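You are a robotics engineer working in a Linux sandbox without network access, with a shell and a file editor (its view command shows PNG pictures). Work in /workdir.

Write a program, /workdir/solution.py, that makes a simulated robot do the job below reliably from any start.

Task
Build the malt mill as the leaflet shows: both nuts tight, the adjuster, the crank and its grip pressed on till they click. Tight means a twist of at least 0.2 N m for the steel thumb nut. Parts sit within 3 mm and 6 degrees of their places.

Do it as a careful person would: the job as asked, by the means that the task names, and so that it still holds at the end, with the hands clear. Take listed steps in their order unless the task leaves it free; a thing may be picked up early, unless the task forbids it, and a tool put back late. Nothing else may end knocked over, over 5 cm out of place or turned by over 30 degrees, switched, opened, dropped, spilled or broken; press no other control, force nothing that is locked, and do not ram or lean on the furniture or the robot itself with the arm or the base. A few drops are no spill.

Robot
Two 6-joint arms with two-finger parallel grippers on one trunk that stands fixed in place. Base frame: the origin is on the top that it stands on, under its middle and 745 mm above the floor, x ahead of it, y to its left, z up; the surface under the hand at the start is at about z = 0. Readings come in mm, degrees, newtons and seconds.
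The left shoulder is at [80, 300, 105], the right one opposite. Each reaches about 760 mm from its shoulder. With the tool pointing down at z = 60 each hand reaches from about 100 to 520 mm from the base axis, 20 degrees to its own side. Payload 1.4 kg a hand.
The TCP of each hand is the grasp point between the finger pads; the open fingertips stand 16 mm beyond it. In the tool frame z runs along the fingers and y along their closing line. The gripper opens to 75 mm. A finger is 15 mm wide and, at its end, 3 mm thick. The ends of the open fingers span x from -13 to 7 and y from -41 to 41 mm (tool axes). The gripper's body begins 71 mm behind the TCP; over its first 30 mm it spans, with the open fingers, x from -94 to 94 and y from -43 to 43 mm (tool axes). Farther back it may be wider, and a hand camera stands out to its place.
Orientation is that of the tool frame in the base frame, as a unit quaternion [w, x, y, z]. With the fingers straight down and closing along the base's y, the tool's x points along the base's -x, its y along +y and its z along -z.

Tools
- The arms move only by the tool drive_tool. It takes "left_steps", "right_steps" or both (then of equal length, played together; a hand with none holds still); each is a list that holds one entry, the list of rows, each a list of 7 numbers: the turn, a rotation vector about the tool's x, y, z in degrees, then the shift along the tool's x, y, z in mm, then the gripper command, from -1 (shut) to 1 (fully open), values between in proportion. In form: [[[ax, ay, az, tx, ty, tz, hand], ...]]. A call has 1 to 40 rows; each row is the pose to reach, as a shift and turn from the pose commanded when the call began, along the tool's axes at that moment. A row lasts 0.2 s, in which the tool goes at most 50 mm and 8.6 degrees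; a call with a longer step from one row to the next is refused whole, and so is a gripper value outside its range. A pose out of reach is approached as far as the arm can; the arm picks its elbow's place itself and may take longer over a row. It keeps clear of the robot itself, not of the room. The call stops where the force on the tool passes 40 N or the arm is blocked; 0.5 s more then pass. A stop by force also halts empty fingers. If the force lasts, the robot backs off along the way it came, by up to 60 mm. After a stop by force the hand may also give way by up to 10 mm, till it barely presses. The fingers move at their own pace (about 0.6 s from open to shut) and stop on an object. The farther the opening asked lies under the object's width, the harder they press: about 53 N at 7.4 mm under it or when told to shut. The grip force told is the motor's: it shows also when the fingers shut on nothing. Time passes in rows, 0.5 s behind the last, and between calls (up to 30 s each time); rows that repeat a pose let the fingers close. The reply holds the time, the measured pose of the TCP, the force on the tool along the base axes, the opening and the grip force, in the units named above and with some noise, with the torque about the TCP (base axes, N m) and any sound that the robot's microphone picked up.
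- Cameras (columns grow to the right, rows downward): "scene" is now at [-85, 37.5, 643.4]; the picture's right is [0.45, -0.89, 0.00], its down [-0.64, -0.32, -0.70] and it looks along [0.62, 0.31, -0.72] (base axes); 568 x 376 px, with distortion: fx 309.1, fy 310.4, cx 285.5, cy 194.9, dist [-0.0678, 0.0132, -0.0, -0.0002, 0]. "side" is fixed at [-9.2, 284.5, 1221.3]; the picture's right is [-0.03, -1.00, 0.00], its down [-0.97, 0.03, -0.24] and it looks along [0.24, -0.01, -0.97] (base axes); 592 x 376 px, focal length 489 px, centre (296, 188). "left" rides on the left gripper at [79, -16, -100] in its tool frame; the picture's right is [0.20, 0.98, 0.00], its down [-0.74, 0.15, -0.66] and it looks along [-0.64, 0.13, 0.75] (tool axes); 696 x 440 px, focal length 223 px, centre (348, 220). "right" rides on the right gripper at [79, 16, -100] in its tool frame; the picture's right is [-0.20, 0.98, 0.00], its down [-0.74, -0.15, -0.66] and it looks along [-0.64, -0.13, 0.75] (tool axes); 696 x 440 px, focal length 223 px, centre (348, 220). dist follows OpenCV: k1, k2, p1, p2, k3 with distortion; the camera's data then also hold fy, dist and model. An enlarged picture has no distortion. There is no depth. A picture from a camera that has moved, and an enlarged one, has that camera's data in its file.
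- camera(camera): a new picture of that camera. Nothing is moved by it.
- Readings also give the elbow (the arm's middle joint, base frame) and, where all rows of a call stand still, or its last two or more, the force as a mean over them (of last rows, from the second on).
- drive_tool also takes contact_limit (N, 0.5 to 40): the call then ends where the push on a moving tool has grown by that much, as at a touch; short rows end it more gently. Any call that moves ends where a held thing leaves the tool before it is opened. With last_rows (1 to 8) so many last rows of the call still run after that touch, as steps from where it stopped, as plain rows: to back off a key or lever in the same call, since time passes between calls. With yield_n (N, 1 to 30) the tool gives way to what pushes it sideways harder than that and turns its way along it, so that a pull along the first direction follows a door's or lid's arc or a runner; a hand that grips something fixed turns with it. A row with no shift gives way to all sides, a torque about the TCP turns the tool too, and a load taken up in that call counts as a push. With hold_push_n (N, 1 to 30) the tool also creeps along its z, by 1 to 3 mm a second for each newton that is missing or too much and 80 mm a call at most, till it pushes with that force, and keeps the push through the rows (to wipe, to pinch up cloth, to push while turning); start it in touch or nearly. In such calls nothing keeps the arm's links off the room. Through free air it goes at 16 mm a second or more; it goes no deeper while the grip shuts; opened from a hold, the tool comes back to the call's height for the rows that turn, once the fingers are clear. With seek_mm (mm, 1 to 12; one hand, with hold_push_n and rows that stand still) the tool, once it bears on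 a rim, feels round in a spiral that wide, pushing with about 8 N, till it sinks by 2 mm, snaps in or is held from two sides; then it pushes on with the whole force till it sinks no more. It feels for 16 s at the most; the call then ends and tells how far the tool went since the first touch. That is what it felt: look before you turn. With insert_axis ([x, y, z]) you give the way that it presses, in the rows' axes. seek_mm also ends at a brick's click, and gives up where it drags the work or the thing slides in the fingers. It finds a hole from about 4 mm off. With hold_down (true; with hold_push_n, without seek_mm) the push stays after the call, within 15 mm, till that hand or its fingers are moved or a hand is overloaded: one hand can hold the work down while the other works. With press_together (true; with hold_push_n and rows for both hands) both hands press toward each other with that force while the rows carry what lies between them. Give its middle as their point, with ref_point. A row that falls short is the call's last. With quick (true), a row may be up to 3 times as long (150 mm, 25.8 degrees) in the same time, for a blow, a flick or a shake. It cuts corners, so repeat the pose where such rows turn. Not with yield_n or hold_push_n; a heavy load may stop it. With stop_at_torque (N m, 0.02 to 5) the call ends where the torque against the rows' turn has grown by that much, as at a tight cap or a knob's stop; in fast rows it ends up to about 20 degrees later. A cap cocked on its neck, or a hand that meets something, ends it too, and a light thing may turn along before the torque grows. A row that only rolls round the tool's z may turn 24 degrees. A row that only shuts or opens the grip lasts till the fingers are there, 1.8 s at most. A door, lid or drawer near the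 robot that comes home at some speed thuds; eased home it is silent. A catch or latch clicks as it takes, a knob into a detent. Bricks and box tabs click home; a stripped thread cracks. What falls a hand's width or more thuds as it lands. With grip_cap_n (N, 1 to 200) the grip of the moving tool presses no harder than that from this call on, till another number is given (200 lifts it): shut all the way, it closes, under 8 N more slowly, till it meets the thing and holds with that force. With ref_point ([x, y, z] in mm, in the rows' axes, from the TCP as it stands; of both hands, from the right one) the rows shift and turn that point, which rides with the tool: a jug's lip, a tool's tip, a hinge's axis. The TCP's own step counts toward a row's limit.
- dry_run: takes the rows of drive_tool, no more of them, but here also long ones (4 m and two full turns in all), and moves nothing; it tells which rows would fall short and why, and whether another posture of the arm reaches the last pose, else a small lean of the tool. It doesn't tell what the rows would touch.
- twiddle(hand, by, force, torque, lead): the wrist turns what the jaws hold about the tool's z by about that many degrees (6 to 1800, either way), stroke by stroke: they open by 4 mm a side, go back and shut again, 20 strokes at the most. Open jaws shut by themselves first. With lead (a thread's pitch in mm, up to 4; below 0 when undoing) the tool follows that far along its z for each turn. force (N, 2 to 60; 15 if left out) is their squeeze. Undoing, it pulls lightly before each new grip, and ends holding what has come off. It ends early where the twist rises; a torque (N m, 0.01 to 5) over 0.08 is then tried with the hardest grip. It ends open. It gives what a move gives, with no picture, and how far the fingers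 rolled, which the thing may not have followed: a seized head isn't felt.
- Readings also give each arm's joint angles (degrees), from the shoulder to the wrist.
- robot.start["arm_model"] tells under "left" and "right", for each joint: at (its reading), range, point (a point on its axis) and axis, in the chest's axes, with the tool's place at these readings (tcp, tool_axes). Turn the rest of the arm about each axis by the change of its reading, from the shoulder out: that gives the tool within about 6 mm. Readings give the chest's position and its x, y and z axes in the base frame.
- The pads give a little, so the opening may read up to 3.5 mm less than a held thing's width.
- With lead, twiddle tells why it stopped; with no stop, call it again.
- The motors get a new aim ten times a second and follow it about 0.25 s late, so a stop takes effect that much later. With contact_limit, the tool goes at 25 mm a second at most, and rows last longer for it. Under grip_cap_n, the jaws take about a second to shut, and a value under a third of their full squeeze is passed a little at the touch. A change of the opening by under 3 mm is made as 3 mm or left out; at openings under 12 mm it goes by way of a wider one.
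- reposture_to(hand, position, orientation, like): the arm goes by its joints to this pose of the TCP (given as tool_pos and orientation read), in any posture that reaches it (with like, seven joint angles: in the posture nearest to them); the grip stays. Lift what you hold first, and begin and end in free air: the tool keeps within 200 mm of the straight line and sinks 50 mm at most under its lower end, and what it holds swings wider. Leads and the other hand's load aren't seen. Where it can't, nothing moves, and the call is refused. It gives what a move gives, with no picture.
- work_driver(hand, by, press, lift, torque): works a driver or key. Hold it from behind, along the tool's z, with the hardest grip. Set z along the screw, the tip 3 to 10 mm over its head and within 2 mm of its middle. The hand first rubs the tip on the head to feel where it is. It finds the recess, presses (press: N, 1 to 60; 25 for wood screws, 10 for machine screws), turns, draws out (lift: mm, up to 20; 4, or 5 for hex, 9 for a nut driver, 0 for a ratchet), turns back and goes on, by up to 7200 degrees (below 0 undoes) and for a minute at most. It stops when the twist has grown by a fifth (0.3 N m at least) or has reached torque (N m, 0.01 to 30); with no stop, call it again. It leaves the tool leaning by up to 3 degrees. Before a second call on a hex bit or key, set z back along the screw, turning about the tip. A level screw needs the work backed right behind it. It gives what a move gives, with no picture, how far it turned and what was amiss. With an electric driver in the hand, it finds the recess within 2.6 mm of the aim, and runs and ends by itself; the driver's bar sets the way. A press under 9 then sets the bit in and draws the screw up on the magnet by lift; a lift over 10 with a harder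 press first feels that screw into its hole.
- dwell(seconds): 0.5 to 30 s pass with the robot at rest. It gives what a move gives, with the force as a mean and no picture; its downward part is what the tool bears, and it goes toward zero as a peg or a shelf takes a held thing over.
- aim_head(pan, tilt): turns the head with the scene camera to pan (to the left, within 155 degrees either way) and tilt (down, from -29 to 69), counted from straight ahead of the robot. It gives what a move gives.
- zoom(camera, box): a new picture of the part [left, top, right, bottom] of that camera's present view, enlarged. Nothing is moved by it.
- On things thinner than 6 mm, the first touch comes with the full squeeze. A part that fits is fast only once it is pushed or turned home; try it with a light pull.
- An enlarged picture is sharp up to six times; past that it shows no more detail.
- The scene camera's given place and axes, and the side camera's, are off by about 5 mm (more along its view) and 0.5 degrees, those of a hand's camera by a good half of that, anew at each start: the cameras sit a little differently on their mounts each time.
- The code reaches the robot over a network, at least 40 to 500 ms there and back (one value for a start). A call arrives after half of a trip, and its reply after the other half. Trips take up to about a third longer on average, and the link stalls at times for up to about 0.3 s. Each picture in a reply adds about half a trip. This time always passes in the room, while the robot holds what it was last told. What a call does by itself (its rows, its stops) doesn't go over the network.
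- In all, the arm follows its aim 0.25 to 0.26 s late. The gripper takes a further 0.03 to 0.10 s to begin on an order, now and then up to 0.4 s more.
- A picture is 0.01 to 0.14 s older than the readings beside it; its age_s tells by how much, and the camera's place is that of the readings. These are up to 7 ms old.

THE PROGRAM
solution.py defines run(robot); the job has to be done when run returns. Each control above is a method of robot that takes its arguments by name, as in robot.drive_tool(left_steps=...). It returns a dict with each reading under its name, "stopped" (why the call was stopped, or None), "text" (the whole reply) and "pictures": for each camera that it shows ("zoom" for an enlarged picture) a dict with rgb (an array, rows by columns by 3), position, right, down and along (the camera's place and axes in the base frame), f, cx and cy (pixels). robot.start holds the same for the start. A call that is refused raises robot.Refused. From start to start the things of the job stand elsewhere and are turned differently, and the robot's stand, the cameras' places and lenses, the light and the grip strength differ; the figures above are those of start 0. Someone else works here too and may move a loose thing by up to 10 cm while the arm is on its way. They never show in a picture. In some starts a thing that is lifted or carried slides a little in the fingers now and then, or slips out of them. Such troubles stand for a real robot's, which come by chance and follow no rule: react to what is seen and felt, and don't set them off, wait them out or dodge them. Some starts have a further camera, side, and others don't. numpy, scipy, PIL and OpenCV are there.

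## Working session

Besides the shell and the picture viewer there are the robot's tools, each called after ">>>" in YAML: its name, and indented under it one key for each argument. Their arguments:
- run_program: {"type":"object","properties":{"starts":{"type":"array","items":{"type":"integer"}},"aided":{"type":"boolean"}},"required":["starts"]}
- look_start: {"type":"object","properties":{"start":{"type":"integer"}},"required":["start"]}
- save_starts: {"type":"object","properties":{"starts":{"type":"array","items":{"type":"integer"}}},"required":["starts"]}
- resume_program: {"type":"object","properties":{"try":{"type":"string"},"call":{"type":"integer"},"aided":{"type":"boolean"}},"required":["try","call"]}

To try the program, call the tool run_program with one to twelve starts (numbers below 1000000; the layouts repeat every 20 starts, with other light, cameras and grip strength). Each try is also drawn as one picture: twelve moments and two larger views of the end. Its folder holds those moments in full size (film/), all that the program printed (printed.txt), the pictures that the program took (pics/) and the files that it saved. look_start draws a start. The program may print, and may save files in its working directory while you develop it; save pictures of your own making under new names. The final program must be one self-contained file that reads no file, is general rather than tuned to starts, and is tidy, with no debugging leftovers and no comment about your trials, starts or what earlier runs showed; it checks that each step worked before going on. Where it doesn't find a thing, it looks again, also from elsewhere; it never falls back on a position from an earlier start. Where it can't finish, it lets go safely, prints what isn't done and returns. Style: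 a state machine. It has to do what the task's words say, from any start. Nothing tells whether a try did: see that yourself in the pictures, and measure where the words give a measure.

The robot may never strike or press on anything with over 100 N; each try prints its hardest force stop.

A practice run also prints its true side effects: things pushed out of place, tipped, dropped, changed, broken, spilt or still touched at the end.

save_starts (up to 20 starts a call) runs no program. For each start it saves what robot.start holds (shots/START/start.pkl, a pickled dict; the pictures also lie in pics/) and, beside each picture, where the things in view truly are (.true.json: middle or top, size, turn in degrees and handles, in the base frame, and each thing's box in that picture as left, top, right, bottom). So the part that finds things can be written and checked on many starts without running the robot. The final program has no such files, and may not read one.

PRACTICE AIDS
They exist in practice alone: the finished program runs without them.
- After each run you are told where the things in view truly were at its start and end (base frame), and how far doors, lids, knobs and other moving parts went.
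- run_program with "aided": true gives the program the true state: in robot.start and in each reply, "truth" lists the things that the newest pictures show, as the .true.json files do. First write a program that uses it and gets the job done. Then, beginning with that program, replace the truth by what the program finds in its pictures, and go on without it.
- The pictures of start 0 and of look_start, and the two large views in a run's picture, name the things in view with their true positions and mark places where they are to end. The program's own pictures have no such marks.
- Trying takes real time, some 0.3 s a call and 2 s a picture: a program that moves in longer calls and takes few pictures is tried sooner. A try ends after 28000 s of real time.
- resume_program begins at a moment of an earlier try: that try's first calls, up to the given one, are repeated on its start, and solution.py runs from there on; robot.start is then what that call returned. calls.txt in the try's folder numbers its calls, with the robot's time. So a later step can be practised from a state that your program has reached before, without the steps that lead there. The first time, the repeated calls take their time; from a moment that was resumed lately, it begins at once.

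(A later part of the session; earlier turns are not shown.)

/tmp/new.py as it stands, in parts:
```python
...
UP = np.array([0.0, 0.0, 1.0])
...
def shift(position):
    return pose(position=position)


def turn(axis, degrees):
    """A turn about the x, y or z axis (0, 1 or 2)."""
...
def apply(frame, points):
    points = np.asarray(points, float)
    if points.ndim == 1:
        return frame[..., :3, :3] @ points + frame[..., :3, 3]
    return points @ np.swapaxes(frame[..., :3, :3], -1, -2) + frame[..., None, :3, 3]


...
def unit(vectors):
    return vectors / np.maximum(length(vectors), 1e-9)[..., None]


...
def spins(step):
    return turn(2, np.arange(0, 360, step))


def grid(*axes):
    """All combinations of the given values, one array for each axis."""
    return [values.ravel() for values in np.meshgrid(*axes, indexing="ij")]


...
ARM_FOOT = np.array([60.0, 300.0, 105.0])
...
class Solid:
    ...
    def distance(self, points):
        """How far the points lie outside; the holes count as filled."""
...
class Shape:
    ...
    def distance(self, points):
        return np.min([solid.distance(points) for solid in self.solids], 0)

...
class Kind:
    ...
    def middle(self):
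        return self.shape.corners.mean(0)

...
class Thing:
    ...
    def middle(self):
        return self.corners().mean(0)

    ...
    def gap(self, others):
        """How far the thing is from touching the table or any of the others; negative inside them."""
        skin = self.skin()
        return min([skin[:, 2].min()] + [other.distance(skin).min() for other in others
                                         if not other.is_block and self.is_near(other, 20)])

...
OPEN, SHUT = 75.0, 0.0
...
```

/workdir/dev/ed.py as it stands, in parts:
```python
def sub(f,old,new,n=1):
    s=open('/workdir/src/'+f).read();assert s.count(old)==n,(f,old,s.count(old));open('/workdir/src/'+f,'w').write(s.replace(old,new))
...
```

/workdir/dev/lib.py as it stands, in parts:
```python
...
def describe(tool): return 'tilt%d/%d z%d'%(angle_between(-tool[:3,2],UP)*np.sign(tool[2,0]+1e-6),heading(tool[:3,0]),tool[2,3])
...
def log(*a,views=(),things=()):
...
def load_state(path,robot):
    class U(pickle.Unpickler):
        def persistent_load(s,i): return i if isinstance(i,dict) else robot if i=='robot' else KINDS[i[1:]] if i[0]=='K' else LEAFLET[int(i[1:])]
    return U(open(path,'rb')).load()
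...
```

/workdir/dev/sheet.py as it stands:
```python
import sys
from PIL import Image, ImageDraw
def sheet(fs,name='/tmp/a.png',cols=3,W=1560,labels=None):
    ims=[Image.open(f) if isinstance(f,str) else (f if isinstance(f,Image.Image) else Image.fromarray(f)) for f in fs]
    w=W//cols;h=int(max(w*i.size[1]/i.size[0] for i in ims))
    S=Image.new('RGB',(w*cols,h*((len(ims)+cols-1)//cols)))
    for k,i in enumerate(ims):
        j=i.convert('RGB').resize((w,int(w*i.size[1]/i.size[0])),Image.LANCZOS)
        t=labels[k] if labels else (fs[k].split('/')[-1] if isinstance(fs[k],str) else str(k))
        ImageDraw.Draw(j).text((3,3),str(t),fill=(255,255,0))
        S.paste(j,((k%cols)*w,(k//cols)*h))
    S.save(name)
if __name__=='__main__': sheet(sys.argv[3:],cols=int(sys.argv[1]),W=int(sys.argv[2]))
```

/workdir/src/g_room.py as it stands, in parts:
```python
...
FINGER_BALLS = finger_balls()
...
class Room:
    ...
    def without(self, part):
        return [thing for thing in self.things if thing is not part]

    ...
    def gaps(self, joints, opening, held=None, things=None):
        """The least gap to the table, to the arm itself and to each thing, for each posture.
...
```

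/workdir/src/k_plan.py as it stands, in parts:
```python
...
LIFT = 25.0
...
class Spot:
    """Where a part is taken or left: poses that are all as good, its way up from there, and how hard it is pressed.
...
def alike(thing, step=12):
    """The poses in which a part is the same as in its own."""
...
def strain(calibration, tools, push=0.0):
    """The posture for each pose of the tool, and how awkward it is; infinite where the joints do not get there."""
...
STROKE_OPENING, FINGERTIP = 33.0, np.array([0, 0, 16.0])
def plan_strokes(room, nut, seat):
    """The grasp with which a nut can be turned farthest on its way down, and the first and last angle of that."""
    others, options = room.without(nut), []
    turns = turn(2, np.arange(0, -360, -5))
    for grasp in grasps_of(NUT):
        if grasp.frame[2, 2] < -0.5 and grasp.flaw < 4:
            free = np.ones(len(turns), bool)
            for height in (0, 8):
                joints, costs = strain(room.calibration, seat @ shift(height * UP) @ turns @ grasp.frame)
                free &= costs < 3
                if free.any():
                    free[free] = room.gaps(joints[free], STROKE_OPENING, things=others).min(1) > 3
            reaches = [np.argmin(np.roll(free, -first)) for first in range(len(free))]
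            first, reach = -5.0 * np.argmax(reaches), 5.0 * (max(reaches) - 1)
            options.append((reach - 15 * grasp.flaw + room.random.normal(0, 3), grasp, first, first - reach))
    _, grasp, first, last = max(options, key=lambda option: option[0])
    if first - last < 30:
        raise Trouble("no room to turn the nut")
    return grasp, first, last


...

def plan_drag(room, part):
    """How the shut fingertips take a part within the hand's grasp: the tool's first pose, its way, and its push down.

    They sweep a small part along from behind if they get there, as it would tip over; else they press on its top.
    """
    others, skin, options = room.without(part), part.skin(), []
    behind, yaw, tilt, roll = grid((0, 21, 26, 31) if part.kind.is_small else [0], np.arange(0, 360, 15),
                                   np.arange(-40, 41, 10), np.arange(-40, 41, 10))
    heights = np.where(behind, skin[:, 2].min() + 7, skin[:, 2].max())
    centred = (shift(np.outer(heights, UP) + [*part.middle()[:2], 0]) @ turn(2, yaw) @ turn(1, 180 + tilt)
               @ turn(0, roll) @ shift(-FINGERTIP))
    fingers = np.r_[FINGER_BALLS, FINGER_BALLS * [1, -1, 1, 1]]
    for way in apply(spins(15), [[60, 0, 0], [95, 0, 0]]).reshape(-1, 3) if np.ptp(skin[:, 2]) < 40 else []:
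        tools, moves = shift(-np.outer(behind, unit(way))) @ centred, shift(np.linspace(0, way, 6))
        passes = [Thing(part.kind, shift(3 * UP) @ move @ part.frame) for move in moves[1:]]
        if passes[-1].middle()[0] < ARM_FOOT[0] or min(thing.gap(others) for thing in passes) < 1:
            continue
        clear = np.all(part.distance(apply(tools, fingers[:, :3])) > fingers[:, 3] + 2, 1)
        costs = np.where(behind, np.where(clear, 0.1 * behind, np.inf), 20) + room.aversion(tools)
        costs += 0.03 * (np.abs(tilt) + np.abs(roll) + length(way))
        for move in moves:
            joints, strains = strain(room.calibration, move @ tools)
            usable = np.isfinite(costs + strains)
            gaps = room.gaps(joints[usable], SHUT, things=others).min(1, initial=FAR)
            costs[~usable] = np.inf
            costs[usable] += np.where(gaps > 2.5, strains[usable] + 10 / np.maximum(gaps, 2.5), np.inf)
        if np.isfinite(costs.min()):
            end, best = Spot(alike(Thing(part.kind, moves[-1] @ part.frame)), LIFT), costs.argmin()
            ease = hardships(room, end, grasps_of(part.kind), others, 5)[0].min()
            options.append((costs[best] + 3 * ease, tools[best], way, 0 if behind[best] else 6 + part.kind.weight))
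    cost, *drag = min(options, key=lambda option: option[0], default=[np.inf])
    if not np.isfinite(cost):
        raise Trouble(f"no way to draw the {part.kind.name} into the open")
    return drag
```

```bash
cd /workdir/dev; cat lib.py | head -40; cat > v6.py <<'E'
from lib import *
b=load_state('../runs/041_start912/states/109.pkl',None);room=b.room;part=b.now.part
print(part.middle(),room.shyness,room.dislike.any(), room.calibration.foot[:3,3], room.calibration.errors[0])
others, skin = room.without(part), part.skin()
fingers = np.r_[FINGER_BALLS, FINGER_BALLS * [1, -1, 1, 1]]
t=time.time()
for tip in (5,7,9):
  behind, yaw, tilt, roll = grid((21, 26, 31), np.arange(0, 360, 15), np.arange(-40, 41, 10), np.arange(-40, 41, 10))
  heights = np.full(len(behind),skin[:, 2].min() + tip)
  centred = (shift(np.outer(heights, UP) + [*part.middle()[:2], 0]) @ turn(2, yaw) @ turn(1, 180 + tilt) @ turn(0, roll) @ shift(-FINGERTIP))
  for way in apply(spins(15), [[60, 0, 0], [95, 0, 0]]).reshape(-1, 3):
    tools, moves = shift(-np.outer(behind, unit(way))) @ centred, shift(np.linspace(0, way, 6))
    passes = [Thing(part.kind, shift(3 * UP) @ move @ part.frame) for move in moves[1:]]
    if passes[-1].middle()[0] < ARM_FOOT[0] or min(thing.gap(others) for thing in passes) < 1: continue
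    clear = np.all(part.distance(apply(tools, fingers[:, :3])) > fingers[:, 3] + 2, 1)
    G=np.full((len(tools),3),40.);ok=clear.copy()
    for move in moves:
        joints, strains = strain(room.calibration, move @ tools)
        ok&=np.isfinite(strains)
        if not ok.any(): break
        g=room.gaps(joints[ok], SHUT, things=others)
        G[ok]=np.minimum(G[ok],np.c_[g[:,:2],g[:,2:].min(1)])
    idx=np.flatnonzero(ok);idx=idx[np.argsort(-G[idx].min(1))][:3]
    for i in idx:
        if G[i].min()>0: print(tip,way.round(),behind[i],yaw[i],tilt[i],roll[i],G[i].round(1),describe(tools[i]))
print(time.time()-t)
E
python v6.py
```

```text
import re,glob,os,sys,pickle,time,json,traceback
for _f in sorted(glob.glob('/workdir/src/*.py')): exec(compile(open(_f).read(),_f,'exec'))
np.set_printoptions(precision=2,suppress=True,linewidth=190)
cv2.setNumThreads(1)
sys.path.insert(0,'/workdir/dev')
from sheet import sheet
def bright(rgb): return (255*(rgb/255.)**.75).astype('u1')
def overlay(v,items,zoom=1,crop=None,spacing=1.5):
    im=cv2.resize(bright(v.rgb),None,fx=zoom,fy=zoom,interpolation=cv2.INTER_CUBIC);allp=[]
    for k,it in enumerate(items):
        sh,fr=(it.kind.shape,it.frame) if hasattr(it,'kind') else it
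        _,px,_=v.outline(sh,fr,spacing);px=(px+.5)*zoom-.5;allp.append(px)
        for p in px: cv2.circle(im,tuple(map(int,np.round(p*8))),4,[(0,255,255),(255,0,255),(0,255,0),(255,255,0)][k%4],-1,cv2.LINE_AA,3)
    if crop and sum(map(len,allp)):
        p=np.concatenate(allp);c=(p.min(0)+p.max(0))/2;h=max((np.ptp(p,axis=0)/[1.4,1]).max()/2*crop,20)
        im=cv2.getRectSubPix(im,(int(2.8*h),int(2*h)),tuple(map(float,c)))
    return im
def truth(start):
    out={}
    for c in('scene','side','left','right'):
        for t in json.load(open(f'/workdir/shots/{start%20}/pics/000_{c}.true.json'))['things']: out[(t['name'],*t['centre'])]=t
    return list(out.values())
def pack(v): return dict(rgb=v.rgb,f=v.focal,cx=v.centre[0]+.5,cy=v.centre[1]+.5,joints=v.stance.joints,torques=v.stance.torques,opening=v.opening)
def unpack(d): return View(d,Stance(d['joints'],d['torques']),d['opening'])
def survey_data(s,run='012'):
    f=f'/workdir/runs/{run}_start{s}/views.pkl';cd,B=pickle.load(open(f.replace('views','cal'),'rb'));c=Calibration(**cd)
    return [unpack(d).place(c) for d in pickle.load(open(f,'rb'))],c,B
STARTS=(0,22,3,45,66,8,29,12,57,38)
NAMES={'bronze bush':BUSH,'short idler roller':SHORT_ROLLER,'white thrust ring':RING,'black spacer tube':TUBE,'red end plate':PLATE,'steel thumb nut':NUT,'yellow gap adjuster':ADJUSTER,'green crank':CRANK,'wooden crank grip':GRIP}
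def kind_of(name): return LONG_ROLLER if name.startswith('long') else NAMES.get(name)
def true_parts(s,bench):
    T=[(kind_of(t['name']),np.array(t['centre']),t['tilt']) for t in truth(s) if kind_of(t['name'])]
    T+={2:[(RING,np.array([301,711,5.]),0)],9:[(RING,np.array([292,698,11.]),90)],12:[(BUSH,np.array([129,335,8.]),0)],15:[(BUSH,np.array([211,358,20.]),0)],16:[(BUSH,np.array([226,643,20.]),0),(BUSH,np.array([271,674,20.]),0)]}.get(s%20,[])
    return [(k,apply(bench,c-[310 if s%20==12 else 360,320,0]),t) for k,c,t in T]
def truth_things(T,bench_true=None,move=np.eye(4),flip=1):
    out=[]
    for t in T:
        k=kind_of(t['name'])
        if not k: continue
        tilt=t['tilt']
[112.02 334.49   8.42] 0.0 False [ 0.    0.   -1.88] [ 0.    0.03  0.22  3.51 -1.09 -0.24]
5 [-16. -58.   0.] 31 105 10 -40 [3.  5.4 1.6] tilt41/-74 z17
5 [-16. -58.   0.] 26 105 10 -40 [3.  4.1 0.9] tilt41/-74 z17
5 [-16. -58.   0.] 26 90 20 -30 [2.4 1.  0.7] tilt35/-90 z18
5 [ -0. -60.   0.] 31 105 20 -30 [2.4 4.2 5.7] tilt35/-74 z18
5 [ -0. -60.   0.] 31 345 0 40 [4.  3.1 2.3] tilt39/165 z17
5 [ -0. -60.   0.] 31 315 -20 40 [1.9 4.9 4.1] tilt-43/135 z16
7 [ 0. 60.  0.] 31 345 0 40 [6.  2.2 4.1] tilt39/165 z19
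7 [ 0. 95.  0.] 31 345 0 40 [6.  2.2 4.1] tilt39/165 z19
7 [-16.  58.   0.] 31 105 10 -30 [5.3 5.1 4.3] tilt31/-74 z20
7 [-16.  58.   0.] 31 330 -10 40 [4.9 1.6 1.8] tilt-41/149 z19
7 [-16.  58.   0.] 31 0 0 40 [6.  1.1 0.3] tilt39/180 z19
7 [-16. -58.   0.] 31 105 10 -40 [5.  5.5 2.8] tilt41/-74 z19
7 [-16. -58.   0.] 26 105 10 -40 [5.  4.2 2. ] tilt41/-74 z19
7 [-16. -58.   0.] 26 90 20 -30 [4.4 1.  1.9] tilt35/-90 z20
7 [ -0. -60.   0.] 31 105 20 -30 [4.4 4.3 7.7] tilt35/-74 z20
7 [ -0. -60.   0.] 31 315 -20 40 [3.9 4.8 4.1] tilt-43/135 z18
7 [ -0. -60.   0.] 31 345 0 40 [6.  3.2 4.1] tilt39/165 z19
9 [ 0. 60.  0.] 31 345 0 40 [8.  2.3 6. ] tilt39/165 z21
9 [ 0. 60.  0.] 31 315 -20 40 [5.9 3.4 2.1] tilt-43/135 z20
9 [ 0. 95.  0.] 31 345 0 40 [8.  2.3 6. ] tilt39/165 z21
9 [ 0. 95.  0.] 31 315 -20 40 [5.9 3.4 2.1] tilt-43/135 z20
9 [-16.  58.   0.] 31 105 10 -30 [7.3 5.1 5.8] tilt31/-74 z22
9 [-16.  58.   0.] 31 330 -10 40 [6.9 1.7 2.4] tilt-41/149 z21
9 [-16.  58.   0.] 31 345 0 40 [8.  1.4 1.7] tilt39/165 z21
9 [-16. -58.   0.] 31 105 10 -40 [7.  5.5 3.9] tilt41/-74 z21
9 [-16. -58.   0.] 26 105 10 -40 [7.  4.2 3. ] tilt41/-74 z21
9 [-16. -58.   0.] 31 90 20 -30 [6.4 4.7 2.4] tilt35/-90 z22
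9 [ -0. -60.   0.] 31 105 20 -30 [6.4 4.3 9.7] tilt35/-74 z22
9 [ -0. -60.   0.] 31 315 -20 40 [5.9 4.8 4.1] tilt-43/135 z20
9 [ -0. -60.   0.] 31 345 0 40 [8.  3.3 6. ] tilt39/165 z21
158.2289173603058
```

```bash
cd /workdir/dev; cat > v7.py <<'E'
from lib import *
import inspect
src=open('../src/k_plan.py').read();src=src[src.index('def plan_drag'):]
src=src.replace("            options.append(","            print(way.round(),'cost %.1f ease %.1f'%(costs[best],ease),behind[best],describe(tools[best]),'best sweep %.1f'%costs[behind>0].min(initial=np.inf))\n            options.append(")
exec(src)
b=load_state('../runs/041_start912/states/109.pkl',None);room=b.room;part=b.now.part
t=time.time();print(plan_drag(room,part)[1:],time.time()-t)
E
python v7.py
```

```text
[ 0. 60.  0.] cost 30.7 ease 1.5 0 tilt22/-105 z31 best sweep inf
[ 0. 95.  0.] cost 31.6 ease 1.3 0 tilt22/-105 z31 best sweep inf
[-16.  58.   0.] cost 21.4 ease inf 31 tilt31/-74 z20 best sweep 21.4
[-16. -58.   0.] cost 24.7 ease inf 31 tilt41/-74 z19 best sweep 24.7
[ -0. -60.   0.] cost 23.7 ease inf 31 tilt35/-74 z20 best sweep 23.7
[ -0. -95.   0.] cost 36.1 ease 3.3 0 tilt43/75 z28 best sweep inf
[array([ 0., 60.,  0.]), 6.1] 19.395918607711792
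```

```bash
cd /workdir/dev; cat ed.py; cat > /tmp/e.py <<'E'
from ed import *
f='k_plan.py'
sub(f,"skin[:, 2].min() + 7, skin","skin[:, 2].min() + 8, skin")
sub(f,"np.where(gaps > 2.5, strains[usable] + 10 / np.maximum(gaps, 2.5), np.inf)","np.where(gaps > 1, strains[usable] + 10 / np.maximum(gaps, 1), np.inf)")
sub(f,"""            end, best = Spot(alike(Thing(part.kind, moves[-1] @ part.frame)), LIFT), costs.argmin()
""","""            best = costs.argmin()
            gain = way - unit(way) * max(behind[best] - 15, 0)
            end = Spot(alike(Thing(part.kind, shift(gain) @ part.frame)), LIFT)
""")
sub(f,"np.where(clear, 0.1 * behind, np.inf), 20)","np.where(clear, 0.1 * behind, np.inf), 25)")
E
PYTHONPATH=. python /tmp/e.py; cat > v7.py <<'E'
from lib import *
src=open('../src/k_plan.py').read();src=src[src.index('def plan_drag'):]
src=src.replace("            options.append(","            print('   ',way.round(),'cost %.1f ease %.1f'%(costs[best],ease),behind[best],describe(tools[best]),'best sweep %.1f'%costs[behind>0].min(initial=np.inf))\n            options.append(")
exec(src)
for s in sys.argv[1:]:
  for n in re.findall(r'STATE DRAG.*@(\d+)',open('../runs/041_start%s/log.txt'%s).read())[:1]:
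    b=load_state('../runs/041_start%s/states/%s.pkl'%(s,n),None);room=b.room;part=b.now.part
    t=time.time();print(s,part.middle());tool,way,push=plan_drag(room,part);print('->',describe(tool),way,push,'%.0fs'%(time.time()-t),flush=True)
E
(python v7.py 912 1012 1032 1052 > /tmp/o1 2>&1 &  python v7.py 1072 1092 1112 1132 > /tmp/o2 2>&1; wait); cat /tmp/o1 /tmp/o2
```

```text
def sub(f,old,new,n=1):
    s=open('/workdir/src/'+f).read();assert s.count(old)==n,(f,old,s.count(old));open('/workdir/src/'+f,'w').write(s.replace(old,new))
def between(f,a,b,new):
    s=open('/workdir/src/'+f).read();i=s.index(a);j=s.index(b,i) if b else len(s);open('/workdir/src/'+f,'w').write(s[:i]+new+s[j:])
912 [112.02 334.49   8.42]
    [ 0. 60.  0.] cost 24.3 ease inf 31 tilt39/165 z20 best sweep 24.3
    [ 0. 95.  0.] cost 25.5 ease 1.4 31 tilt39/165 z20 best sweep 25.5
    [-16.  58.   0.] cost 20.0 ease inf 31 tilt31/-74 z21 best sweep 20.0
    [-16. -58.   0.] cost 22.8 ease inf 31 tilt41/-74 z20 best sweep 22.8
    [ -0. -60.   0.] cost 21.6 ease inf 31 tilt35/-74 z21 best sweep 21.6
    [ -0. -95.   0.] cost 41.1 ease 3.3 0 tilt43/75 z28 best sweep inf
-> tilt39/165 z20 [ 0. 95.  0.] 0 17s
1012 [113.18 335.54   9.65]
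    [ 0. 60.  0.] cost 21.0 ease 6.0 31 tilt39/165 z21 best sweep 21.0
    [ 0. 95.  0.] cost 22.2 ease 1.3 31 tilt39/165 z21 best sweep 22.2
    [-16.  58.   0.] cost 18.4 ease inf 31 tilt31/-74 z23 best sweep 18.4
    [-25.  92.   0.] cost 50.1 ease 1.3 0 tilt41/-74 z29 best sweep inf
    [-16. -58.   0.] cost 20.8 ease inf 26 tilt41/-74 z21 best sweep 20.8
    [ -0. -60.   0.] cost 19.3 ease inf 31 tilt35/-74 z22 best sweep 19.3
    [ -0. -95.   0.] cost 40.5 ease 2.1 0 tilt43/75 z29 best sweep inf
-> tilt39/165 z21 [ 0. 95.  0.] 0 24s
1032 [112.7  334.9    8.08]
    [ 0. 60.  0.] cost 24.1 ease inf 31 tilt39/165 z20 best sweep 24.1
    [ 0. 95.  0.] cost 25.3 ease 1.3 31 tilt39/165 z20 best sweep 25.3
    [-16.  58.   0.] cost 20.3 ease inf 31 tilt31/-74 z21 best sweep 20.3
    [-16. -58.   0.] cost 23.4 ease inf 26 tilt41/-74 z20 best sweep 23.4
    [ -0. -60.   0.] cost 21.7 ease inf 31 tilt35/-74 z21 best sweep 21.7
    [ -0. -95.   0.] cost 41.2 ease 2.3 0 tilt43/75 z27 best sweep inf
-> tilt39/165 z20 [ 0. 95.  0.] 0 23s
1052 [112.34 334.59   8.18]
    [ 0. 60.  0.] cost 24.2 ease inf 31 tilt39/165 z20 best sweep 24.2
    [ 0. 95.  0.] cost 25.4 ease 1.3 31 tilt39/165 z20 best sweep 25.4
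    [-16.  58.   0.] cost 20.2 ease inf 31 tilt31/-74 z21 best sweep 20.2
    [-16. -58.   0.] cost 23.0 ease inf 26 tilt41/-74 z20 best sweep 23.0
    [ -0. -60.   0.] cost 21.8 ease inf 31 tilt35/-74 z21 best sweep 21.8
    [ -0. -95.   0.] cost 41.2 ease 2.8 0 tilt43/75 z27 best sweep inf
-> tilt39/165 z20 [ 0. 95.  0.] 0 24s
1072 [113.23 334.96   8.5 ]
    [ 0. 60.  0.] cost 23.3 ease 2.8 31 tilt39/165 z20 best sweep 23.3
    [ 0. 95.  0.] cost 24.6 ease 1.3 31 tilt39/165 z20 best sweep 24.6
    [-16.  58.   0.] cost 19.8 ease inf 31 tilt31/-74 z21 best sweep 19.8
    [-25.  92.   0.] cost 51.0 ease 1.4 0 tilt41/-74 z28 best sweep inf
    [-16. -58.   0.] cost 23.2 ease inf 26 tilt41/-74 z20 best sweep 23.2
    [ -0. -60.   0.] cost 21.2 ease inf 31 tilt35/-74 z21 best sweep 21.2
    [ -0. -95.   0.] cost 40.8 ease 3.2 0 tilt43/75 z28 best sweep inf
-> tilt39/165 z20 [ 0. 95.  0.] 0 19s
1092 [113.25 334.55  10.59]
    [ 0. 60.  0.] cost 20.9 ease 4.5 31 tilt39/165 z22 best sweep 20.9
    [ 0. 95.  0.] cost 21.9 ease 1.3 31 tilt39/165 z22 best sweep 21.9
    [-16.  58.   0.] cost 17.8 ease inf 31 tilt31/-74 z24 best sweep 17.8
    [-25.  92.   0.] cost 51.3 ease 1.2 0 tilt41/-74 z30 best sweep inf
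    [-16. -58.   0.] cost 21.7 ease inf 31 tilt41/-74 z22 best sweep 21.7
    [ -0. -60.   0.] cost 18.4 ease inf 31 tilt35/-74 z23 best sweep 18.4
    [ -0. -95.   0.] cost 40.1 ease 2.2 0 tilt43/75 z30 best sweep inf
-> tilt39/165 z22 [ 0. 95.  0.] 0 24s
1112 [113.77 335.41  10.17]
    [ 0. 60.  0.] cost 21.7 ease inf 31 tilt39/165 z22 best sweep 21.7
    [ 0. 95.  0.] cost 22.8 ease 1.3 31 tilt39/165 z22 best sweep 22.8
    [-16.  58.   0.] cost 18.4 ease inf 31 tilt31/-74 z23 best sweep 18.4
    [-25.  92.   0.] cost 28.6 ease 2.0 31 tilt31/-74 z23 best sweep 28.6
    [-16. -58.   0.] cost 22.0 ease inf 31 tilt41/-74 z22 best sweep 22.0
    [ -0. -60.   0.] cost 18.7 ease inf 31 tilt35/-74 z23 best sweep 18.7
    [ -0. -95.   0.] cost 40.3 ease 2.7 0 tilt43/75 z29 best sweep inf
-> tilt39/165 z22 [ 0. 95.  0.] 0 25s
1132 [111.85 334.52   8.43]
    [ 0. 60.  0.] cost 24.3 ease inf 31 tilt39/165 z20 best sweep 24.3
    [ 0. 95.  0.] cost 25.5 ease 1.4 31 tilt39/165 z20 best sweep 25.5
    [-16.  58.   0.] cost 19.9 ease inf 31 tilt31/-74 z22 best sweep 19.9
    [-16. -58.   0.] cost 22.3 ease inf 31 tilt41/-74 z20 best sweep 22.3
    [ -0. -60.   0.] cost 21.5 ease inf 31 tilt35/-74 z21 best sweep 21.5
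    [ -0. -95.   0.] cost 41.2 ease 2.7 0 tilt43/75 z27 best sweep inf
-> tilt39/165 z20 [ 0. 95.  0.] 0 21s
```

```bash
cd /workdir; ./build; md5sum solution.py; cp solution.py dev/clean_042.py.bak; rm -rf /tmp/src_042; cp -r src /tmp/src_042; diff dev/clean_038.py.bak solution.py; head -30 solution.py; python -m pyflakes solution.py 2>&1 | head; cd dev; timeout 500 python f1.py 1 2>&1 | tail -5
```

```text
2755 lines; over 120: 0 ; leftovers: []
7f7af9ce09dc3d0de5f3d07da9c22ebb  solution.py
931a932,934
>     def aversion(self, tools):
>         return np.maximum(np.sum(tools[..., :3, :3] * self.dislike, (-1, -2)), 0)
> 
1688c1691
<     costs += np.maximum(np.sum(tools[..., :3, :3] * room.dislike, (-1, -2)), 0)
---
>     costs += room.aversion(tools)
1811c1814,1817
<     """The pose of the tool with its shut fingertips on a part, and the shift that takes the part within its grasp."""
---
>     """How the shut fingertips take a part within the hand's grasp: the tool's first pose, its way, and its push down.
> 
>     They sweep a small part along from behind if they get there, as it would tip over; else they press on its top.
>     """
1813,1817c1819,1826
<     yaw, tilt, roll = grid(np.arange(0, 360, 15), np.arange(-40, 41, 10), np.arange(-30, 31, 15))
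<     tools = (shift([*part.middle()[:2], skin[:, 2].max()]) @ turn(2, yaw) @ turn(1, 180 + tilt) @ turn(0, roll)
<              @ shift(-FINGERTIP))
<     for way in apply(spins(15), [[55, 0, 0], [85, 0, 0]]).reshape(-1, 3) if np.ptp(skin[:, 2]) < 40 else []:
<         moves, costs = shift(np.linspace(0, way, 6)), 0.03 * (np.abs(tilt) + np.abs(roll) + length(way))
---
>     behind, yaw, tilt, roll = grid((0, 21, 26, 31) if part.kind.is_small else [0], np.arange(0, 360, 15),
>                                    np.arange(-40, 41, 10), np.arange(-40, 41, 10))
>     heights = np.where(behind, skin[:, 2].min() + 8, skin[:, 2].max())
>     centred = (shift(np.outer(heights, UP) + [*part.middle()[:2], 0]) @ turn(2, yaw) @ turn(1, 180 + tilt)
>                @ turn(0, roll) @ shift(-FINGERTIP))
>     fingers = np.r_[FINGER_BALLS, FINGER_BALLS * [1, -1, 1, 1]]
>     for way in apply(spins(15), [[60, 0, 0], [95, 0, 0]]).reshape(-1, 3) if np.ptp(skin[:, 2]) < 40 else []:
>         tools, moves = shift(-np.outer(behind, unit(way))) @ centred, shift(np.linspace(0, way, 6))
1820a1830,1832
>         clear = np.all(part.distance(apply(tools, fingers[:, :3])) > fingers[:, 3] + 2, 1)
>         costs = np.where(behind, np.where(clear, 0.1 * behind, np.inf), 25) + room.aversion(tools)
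>         costs += 0.03 * (np.abs(tilt) + np.abs(roll) + length(way))
1826c1838
<             costs[usable] += np.where(gaps > 4, strains[usable] + 10 / np.maximum(gaps, 4), np.inf)
---
>             costs[usable] += np.where(gaps > 1, strains[usable] + 10 / np.maximum(gaps, 1), np.inf)
1828c1840,1842
<             end = Spot(alike(Thing(part.kind, moves[-1] @ part.frame)), LIFT)
---
>             best = costs.argmin()
>             gain = way - unit(way) * max(behind[best] - 15, 0)
>             end = Spot(alike(Thing(part.kind, shift(gain) @ part.frame)), LIFT)
1830,1831c1844,1845
<             options.append((costs.min() + 3 * ease, tools[costs.argmin()], way))
<     cost, tool, way = min(options, key=lambda option: option[0], default=(np.inf, None, None))
---
>             options.append((costs[best] + 3 * ease, tools[best], way, 0 if behind[best] else 6 + part.kind.weight))
>     cost, *drag = min(options, key=lambda option: option[0], default=[np.inf])
1834c1848
<     return tool, way
---
>     return drag
2259,2260c2273,2274
<         """Draws a low part into the open with the shut fingertips on top of it."""
<         arm, (tool, way), source = self.arm, plan_drag(self.room, part), part.frame
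---
>         """Draws a low part into the open with the shut fingertips."""
>         arm, (tool, way, push), source = self.arm, plan_drag(self.room, part), part.frame
2266c2280
<         arm.play([arm.target] * 4, Load((6 + part.kind.weight) * UP, FINGERTIP))
---
>         arm.play([arm.target] * 4, Load(push * UP, FINGERTIP))
2490a2505,2506
>             outward = (places - ARM_FOOT) * [1, 1, 0]  # the hand cannot look down right beside the arm's foot
>             places += unit(outward) * np.maximum(130 - length(outward), 0)[:, None]
2580,2581c2596,2603
<         self.hand.drag(self.now.part)
<         return self.take_up_again(self.now.part)
---
>         """Draws a part that cannot be grasped into the open, and looks how far it has come along."""
>         part, source = self.now.part, self.now.part.middle()
>         self.hand.drag(part)
>         state = self.take_up_again(part)
>         if self.confirm(part):
>             return state
>         self.now.lost_at = (source + part.middle()) / 2
>         return State.SURVEY
"""Builds the malt mill as its leaflet shows, with the left arm and the camera on its hand.

Lengths are in mm, angles in degrees and forces in N. Poses are 4x4 matrices; the table's top is z = 0.
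"""
import copy
import itertools
from collections import Counter
from contextlib import suppress
from dataclasses import dataclass, field, replace
from enum import Enum, auto
from functools import cache, cached_property

import cv2
import numpy as np
from scipy import fft, ndimage
from scipy.optimize import least_squares
from scipy.sparse.csgraph import dijkstra
from scipy.spatial.transform import Rotation

UP = np.array([0.0, 0.0, 1.0])


class Trouble(Exception):
    """A move that cannot be planned, or that did not go as planned."""


# ---------------------------------------------------------------- poses

def pose(rotation=np.eye(3), position=(0, 0, 0)):
    rotation, position = np.asarray(rotation, float), np.asarray(position, float)
python3.13: No module named pyflakes
0 INSPECT 3/0 | 0 GRASP 10/1 | 0 INSERT 23/4 | 0 REGAIN 40/1 | 0 INSPECT 48/0 | 0 GRASP 57/1 | 0 INSERT 69/5 | 0 SEAT 87/1 | 0 CHECK 97/0 | 1 INSPECT 102/0 | 1 GRASP 108/1 | 1 INSERT 121/4 | 1 SEAT 137/0 | 1 CHECK 148/0 | 2 INSPECT 151/0 | 2 GRASP 160/0 | 2 PUT_DOWN 174/15 | 2 INSPECT 188/0 | 2 GRASP 196/1 | 2 INSERT 210/8 | 2 SEAT 230/1 | 2 CHECK 241/0 | 3 INSPECT 245/0 | 3 GRASP 257/1 | 3 INSERT 269/8 | 3 SEAT 290/3 | 3 CHECK 300/0 | 4 INSPECT 305/0 | 4 GRASP 315/1 | 4 INSERT 327/3 | 4 REGAIN 343/1 | 4 INSPECT 351/0 | 4 GRASP 358/1 | 4 INSERT 371/5 | 4 SEAT 391/0 | 4 CHECK 402/0 | 5 INSPECT 408/0 | 5 GRASP 424/1 | 5 INSERT 435/3 | 5 SEAT 456/0 | 5 CHECK 466/0 | 6 INSPECT 473/0 | 6 GRASP 480/0 | 6 INSERT 494/27 | 6 SEAT 524/0 | 6 CHECK 535/0 | 7 INSPECT 542/1 | 7 GRASP 550/1 | 7 INSERT 564/25 | 7 SEAT 593/0 | 7 CHECK 603/0 | 8 INSPECT 612/1 | 8 GRASP 621/1 | 8 INSERT 639/5 | 8 SEAT 662/0 | 8 CHECK 672/0 | 9 INSPECT 680/0 | 9 GRASP 687/1 | 9 INSERT 701/5 | 9 SEAT 722/0 | 9 CHECK 732/0 | 10 INSPECT 740/0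 | 10 GRASP 748/1 | 10 INSERT 761/5 | 10 SEAT 780/0 | 10 CHECK 791/0 | 11 INSPECT 794/0 | 11 GRASP 801/1 | 11 INSERT 814/9 | 11 SEAT 839/1 | 11 CHECK 847/0 | 11 SCREW 852/0 | 11 CHECK 900/4 | 12 INSPECT 902/0 | 12 GRASP 910/1 | 12 INSERT 928/8 | 12 SEAT 943/0 | 12 CHECK 952/0 | 12 SCREW 955/0 | 12 CHECK 1005/4 | 13 INSPECT 1008/0 | 13 GRASP 1015/1 | 13 INSERT 1027/7 | 13 SEAT 1043/0 | 13 CHECK 1060/0 | 13 PRESS 1063/0 | 13 CHECK 1083/1 | 13 PRESS 1085/0 | 13 CHECK 1105/1 | 14 INSPECT 1108/0 | 14 GRASP 1116/1 | 14 PUT_DOWN 1128/23 | 14 INSPECT 1150/2 | 14 GRASP 1157/1 | 14 PUT_DOWN 1173/22 | 14 INSPECT 1188/0 | 14 GRASP 1193/1 | 14 INSERT 1204/2 | 14 SEAT 1224/1 | 14 CHECK 1233/0 | 14 PRESS 1243/0 | 14 CHECK 1263/0 | 14 PRESS 1271/0 | 14 CHECK 1292/0 | 15 INSPECT 1300/0 | 15 GRASP 1308/0 | 15 INSERT 1320/5 | 15 SEAT 1346/0 | 15 CHECK 1363/0 | 15 PRESS 1372/0 | 15 SEAT 1385/4 | 15 CHECK 1404/0 | 15 PRESS 1418/0 | 15 SEAT 1427/4 | 15 CHECK 1445/0 | 16 PARK 1457/0 | The mill is built.
16 DONE 1465/0 | 
```

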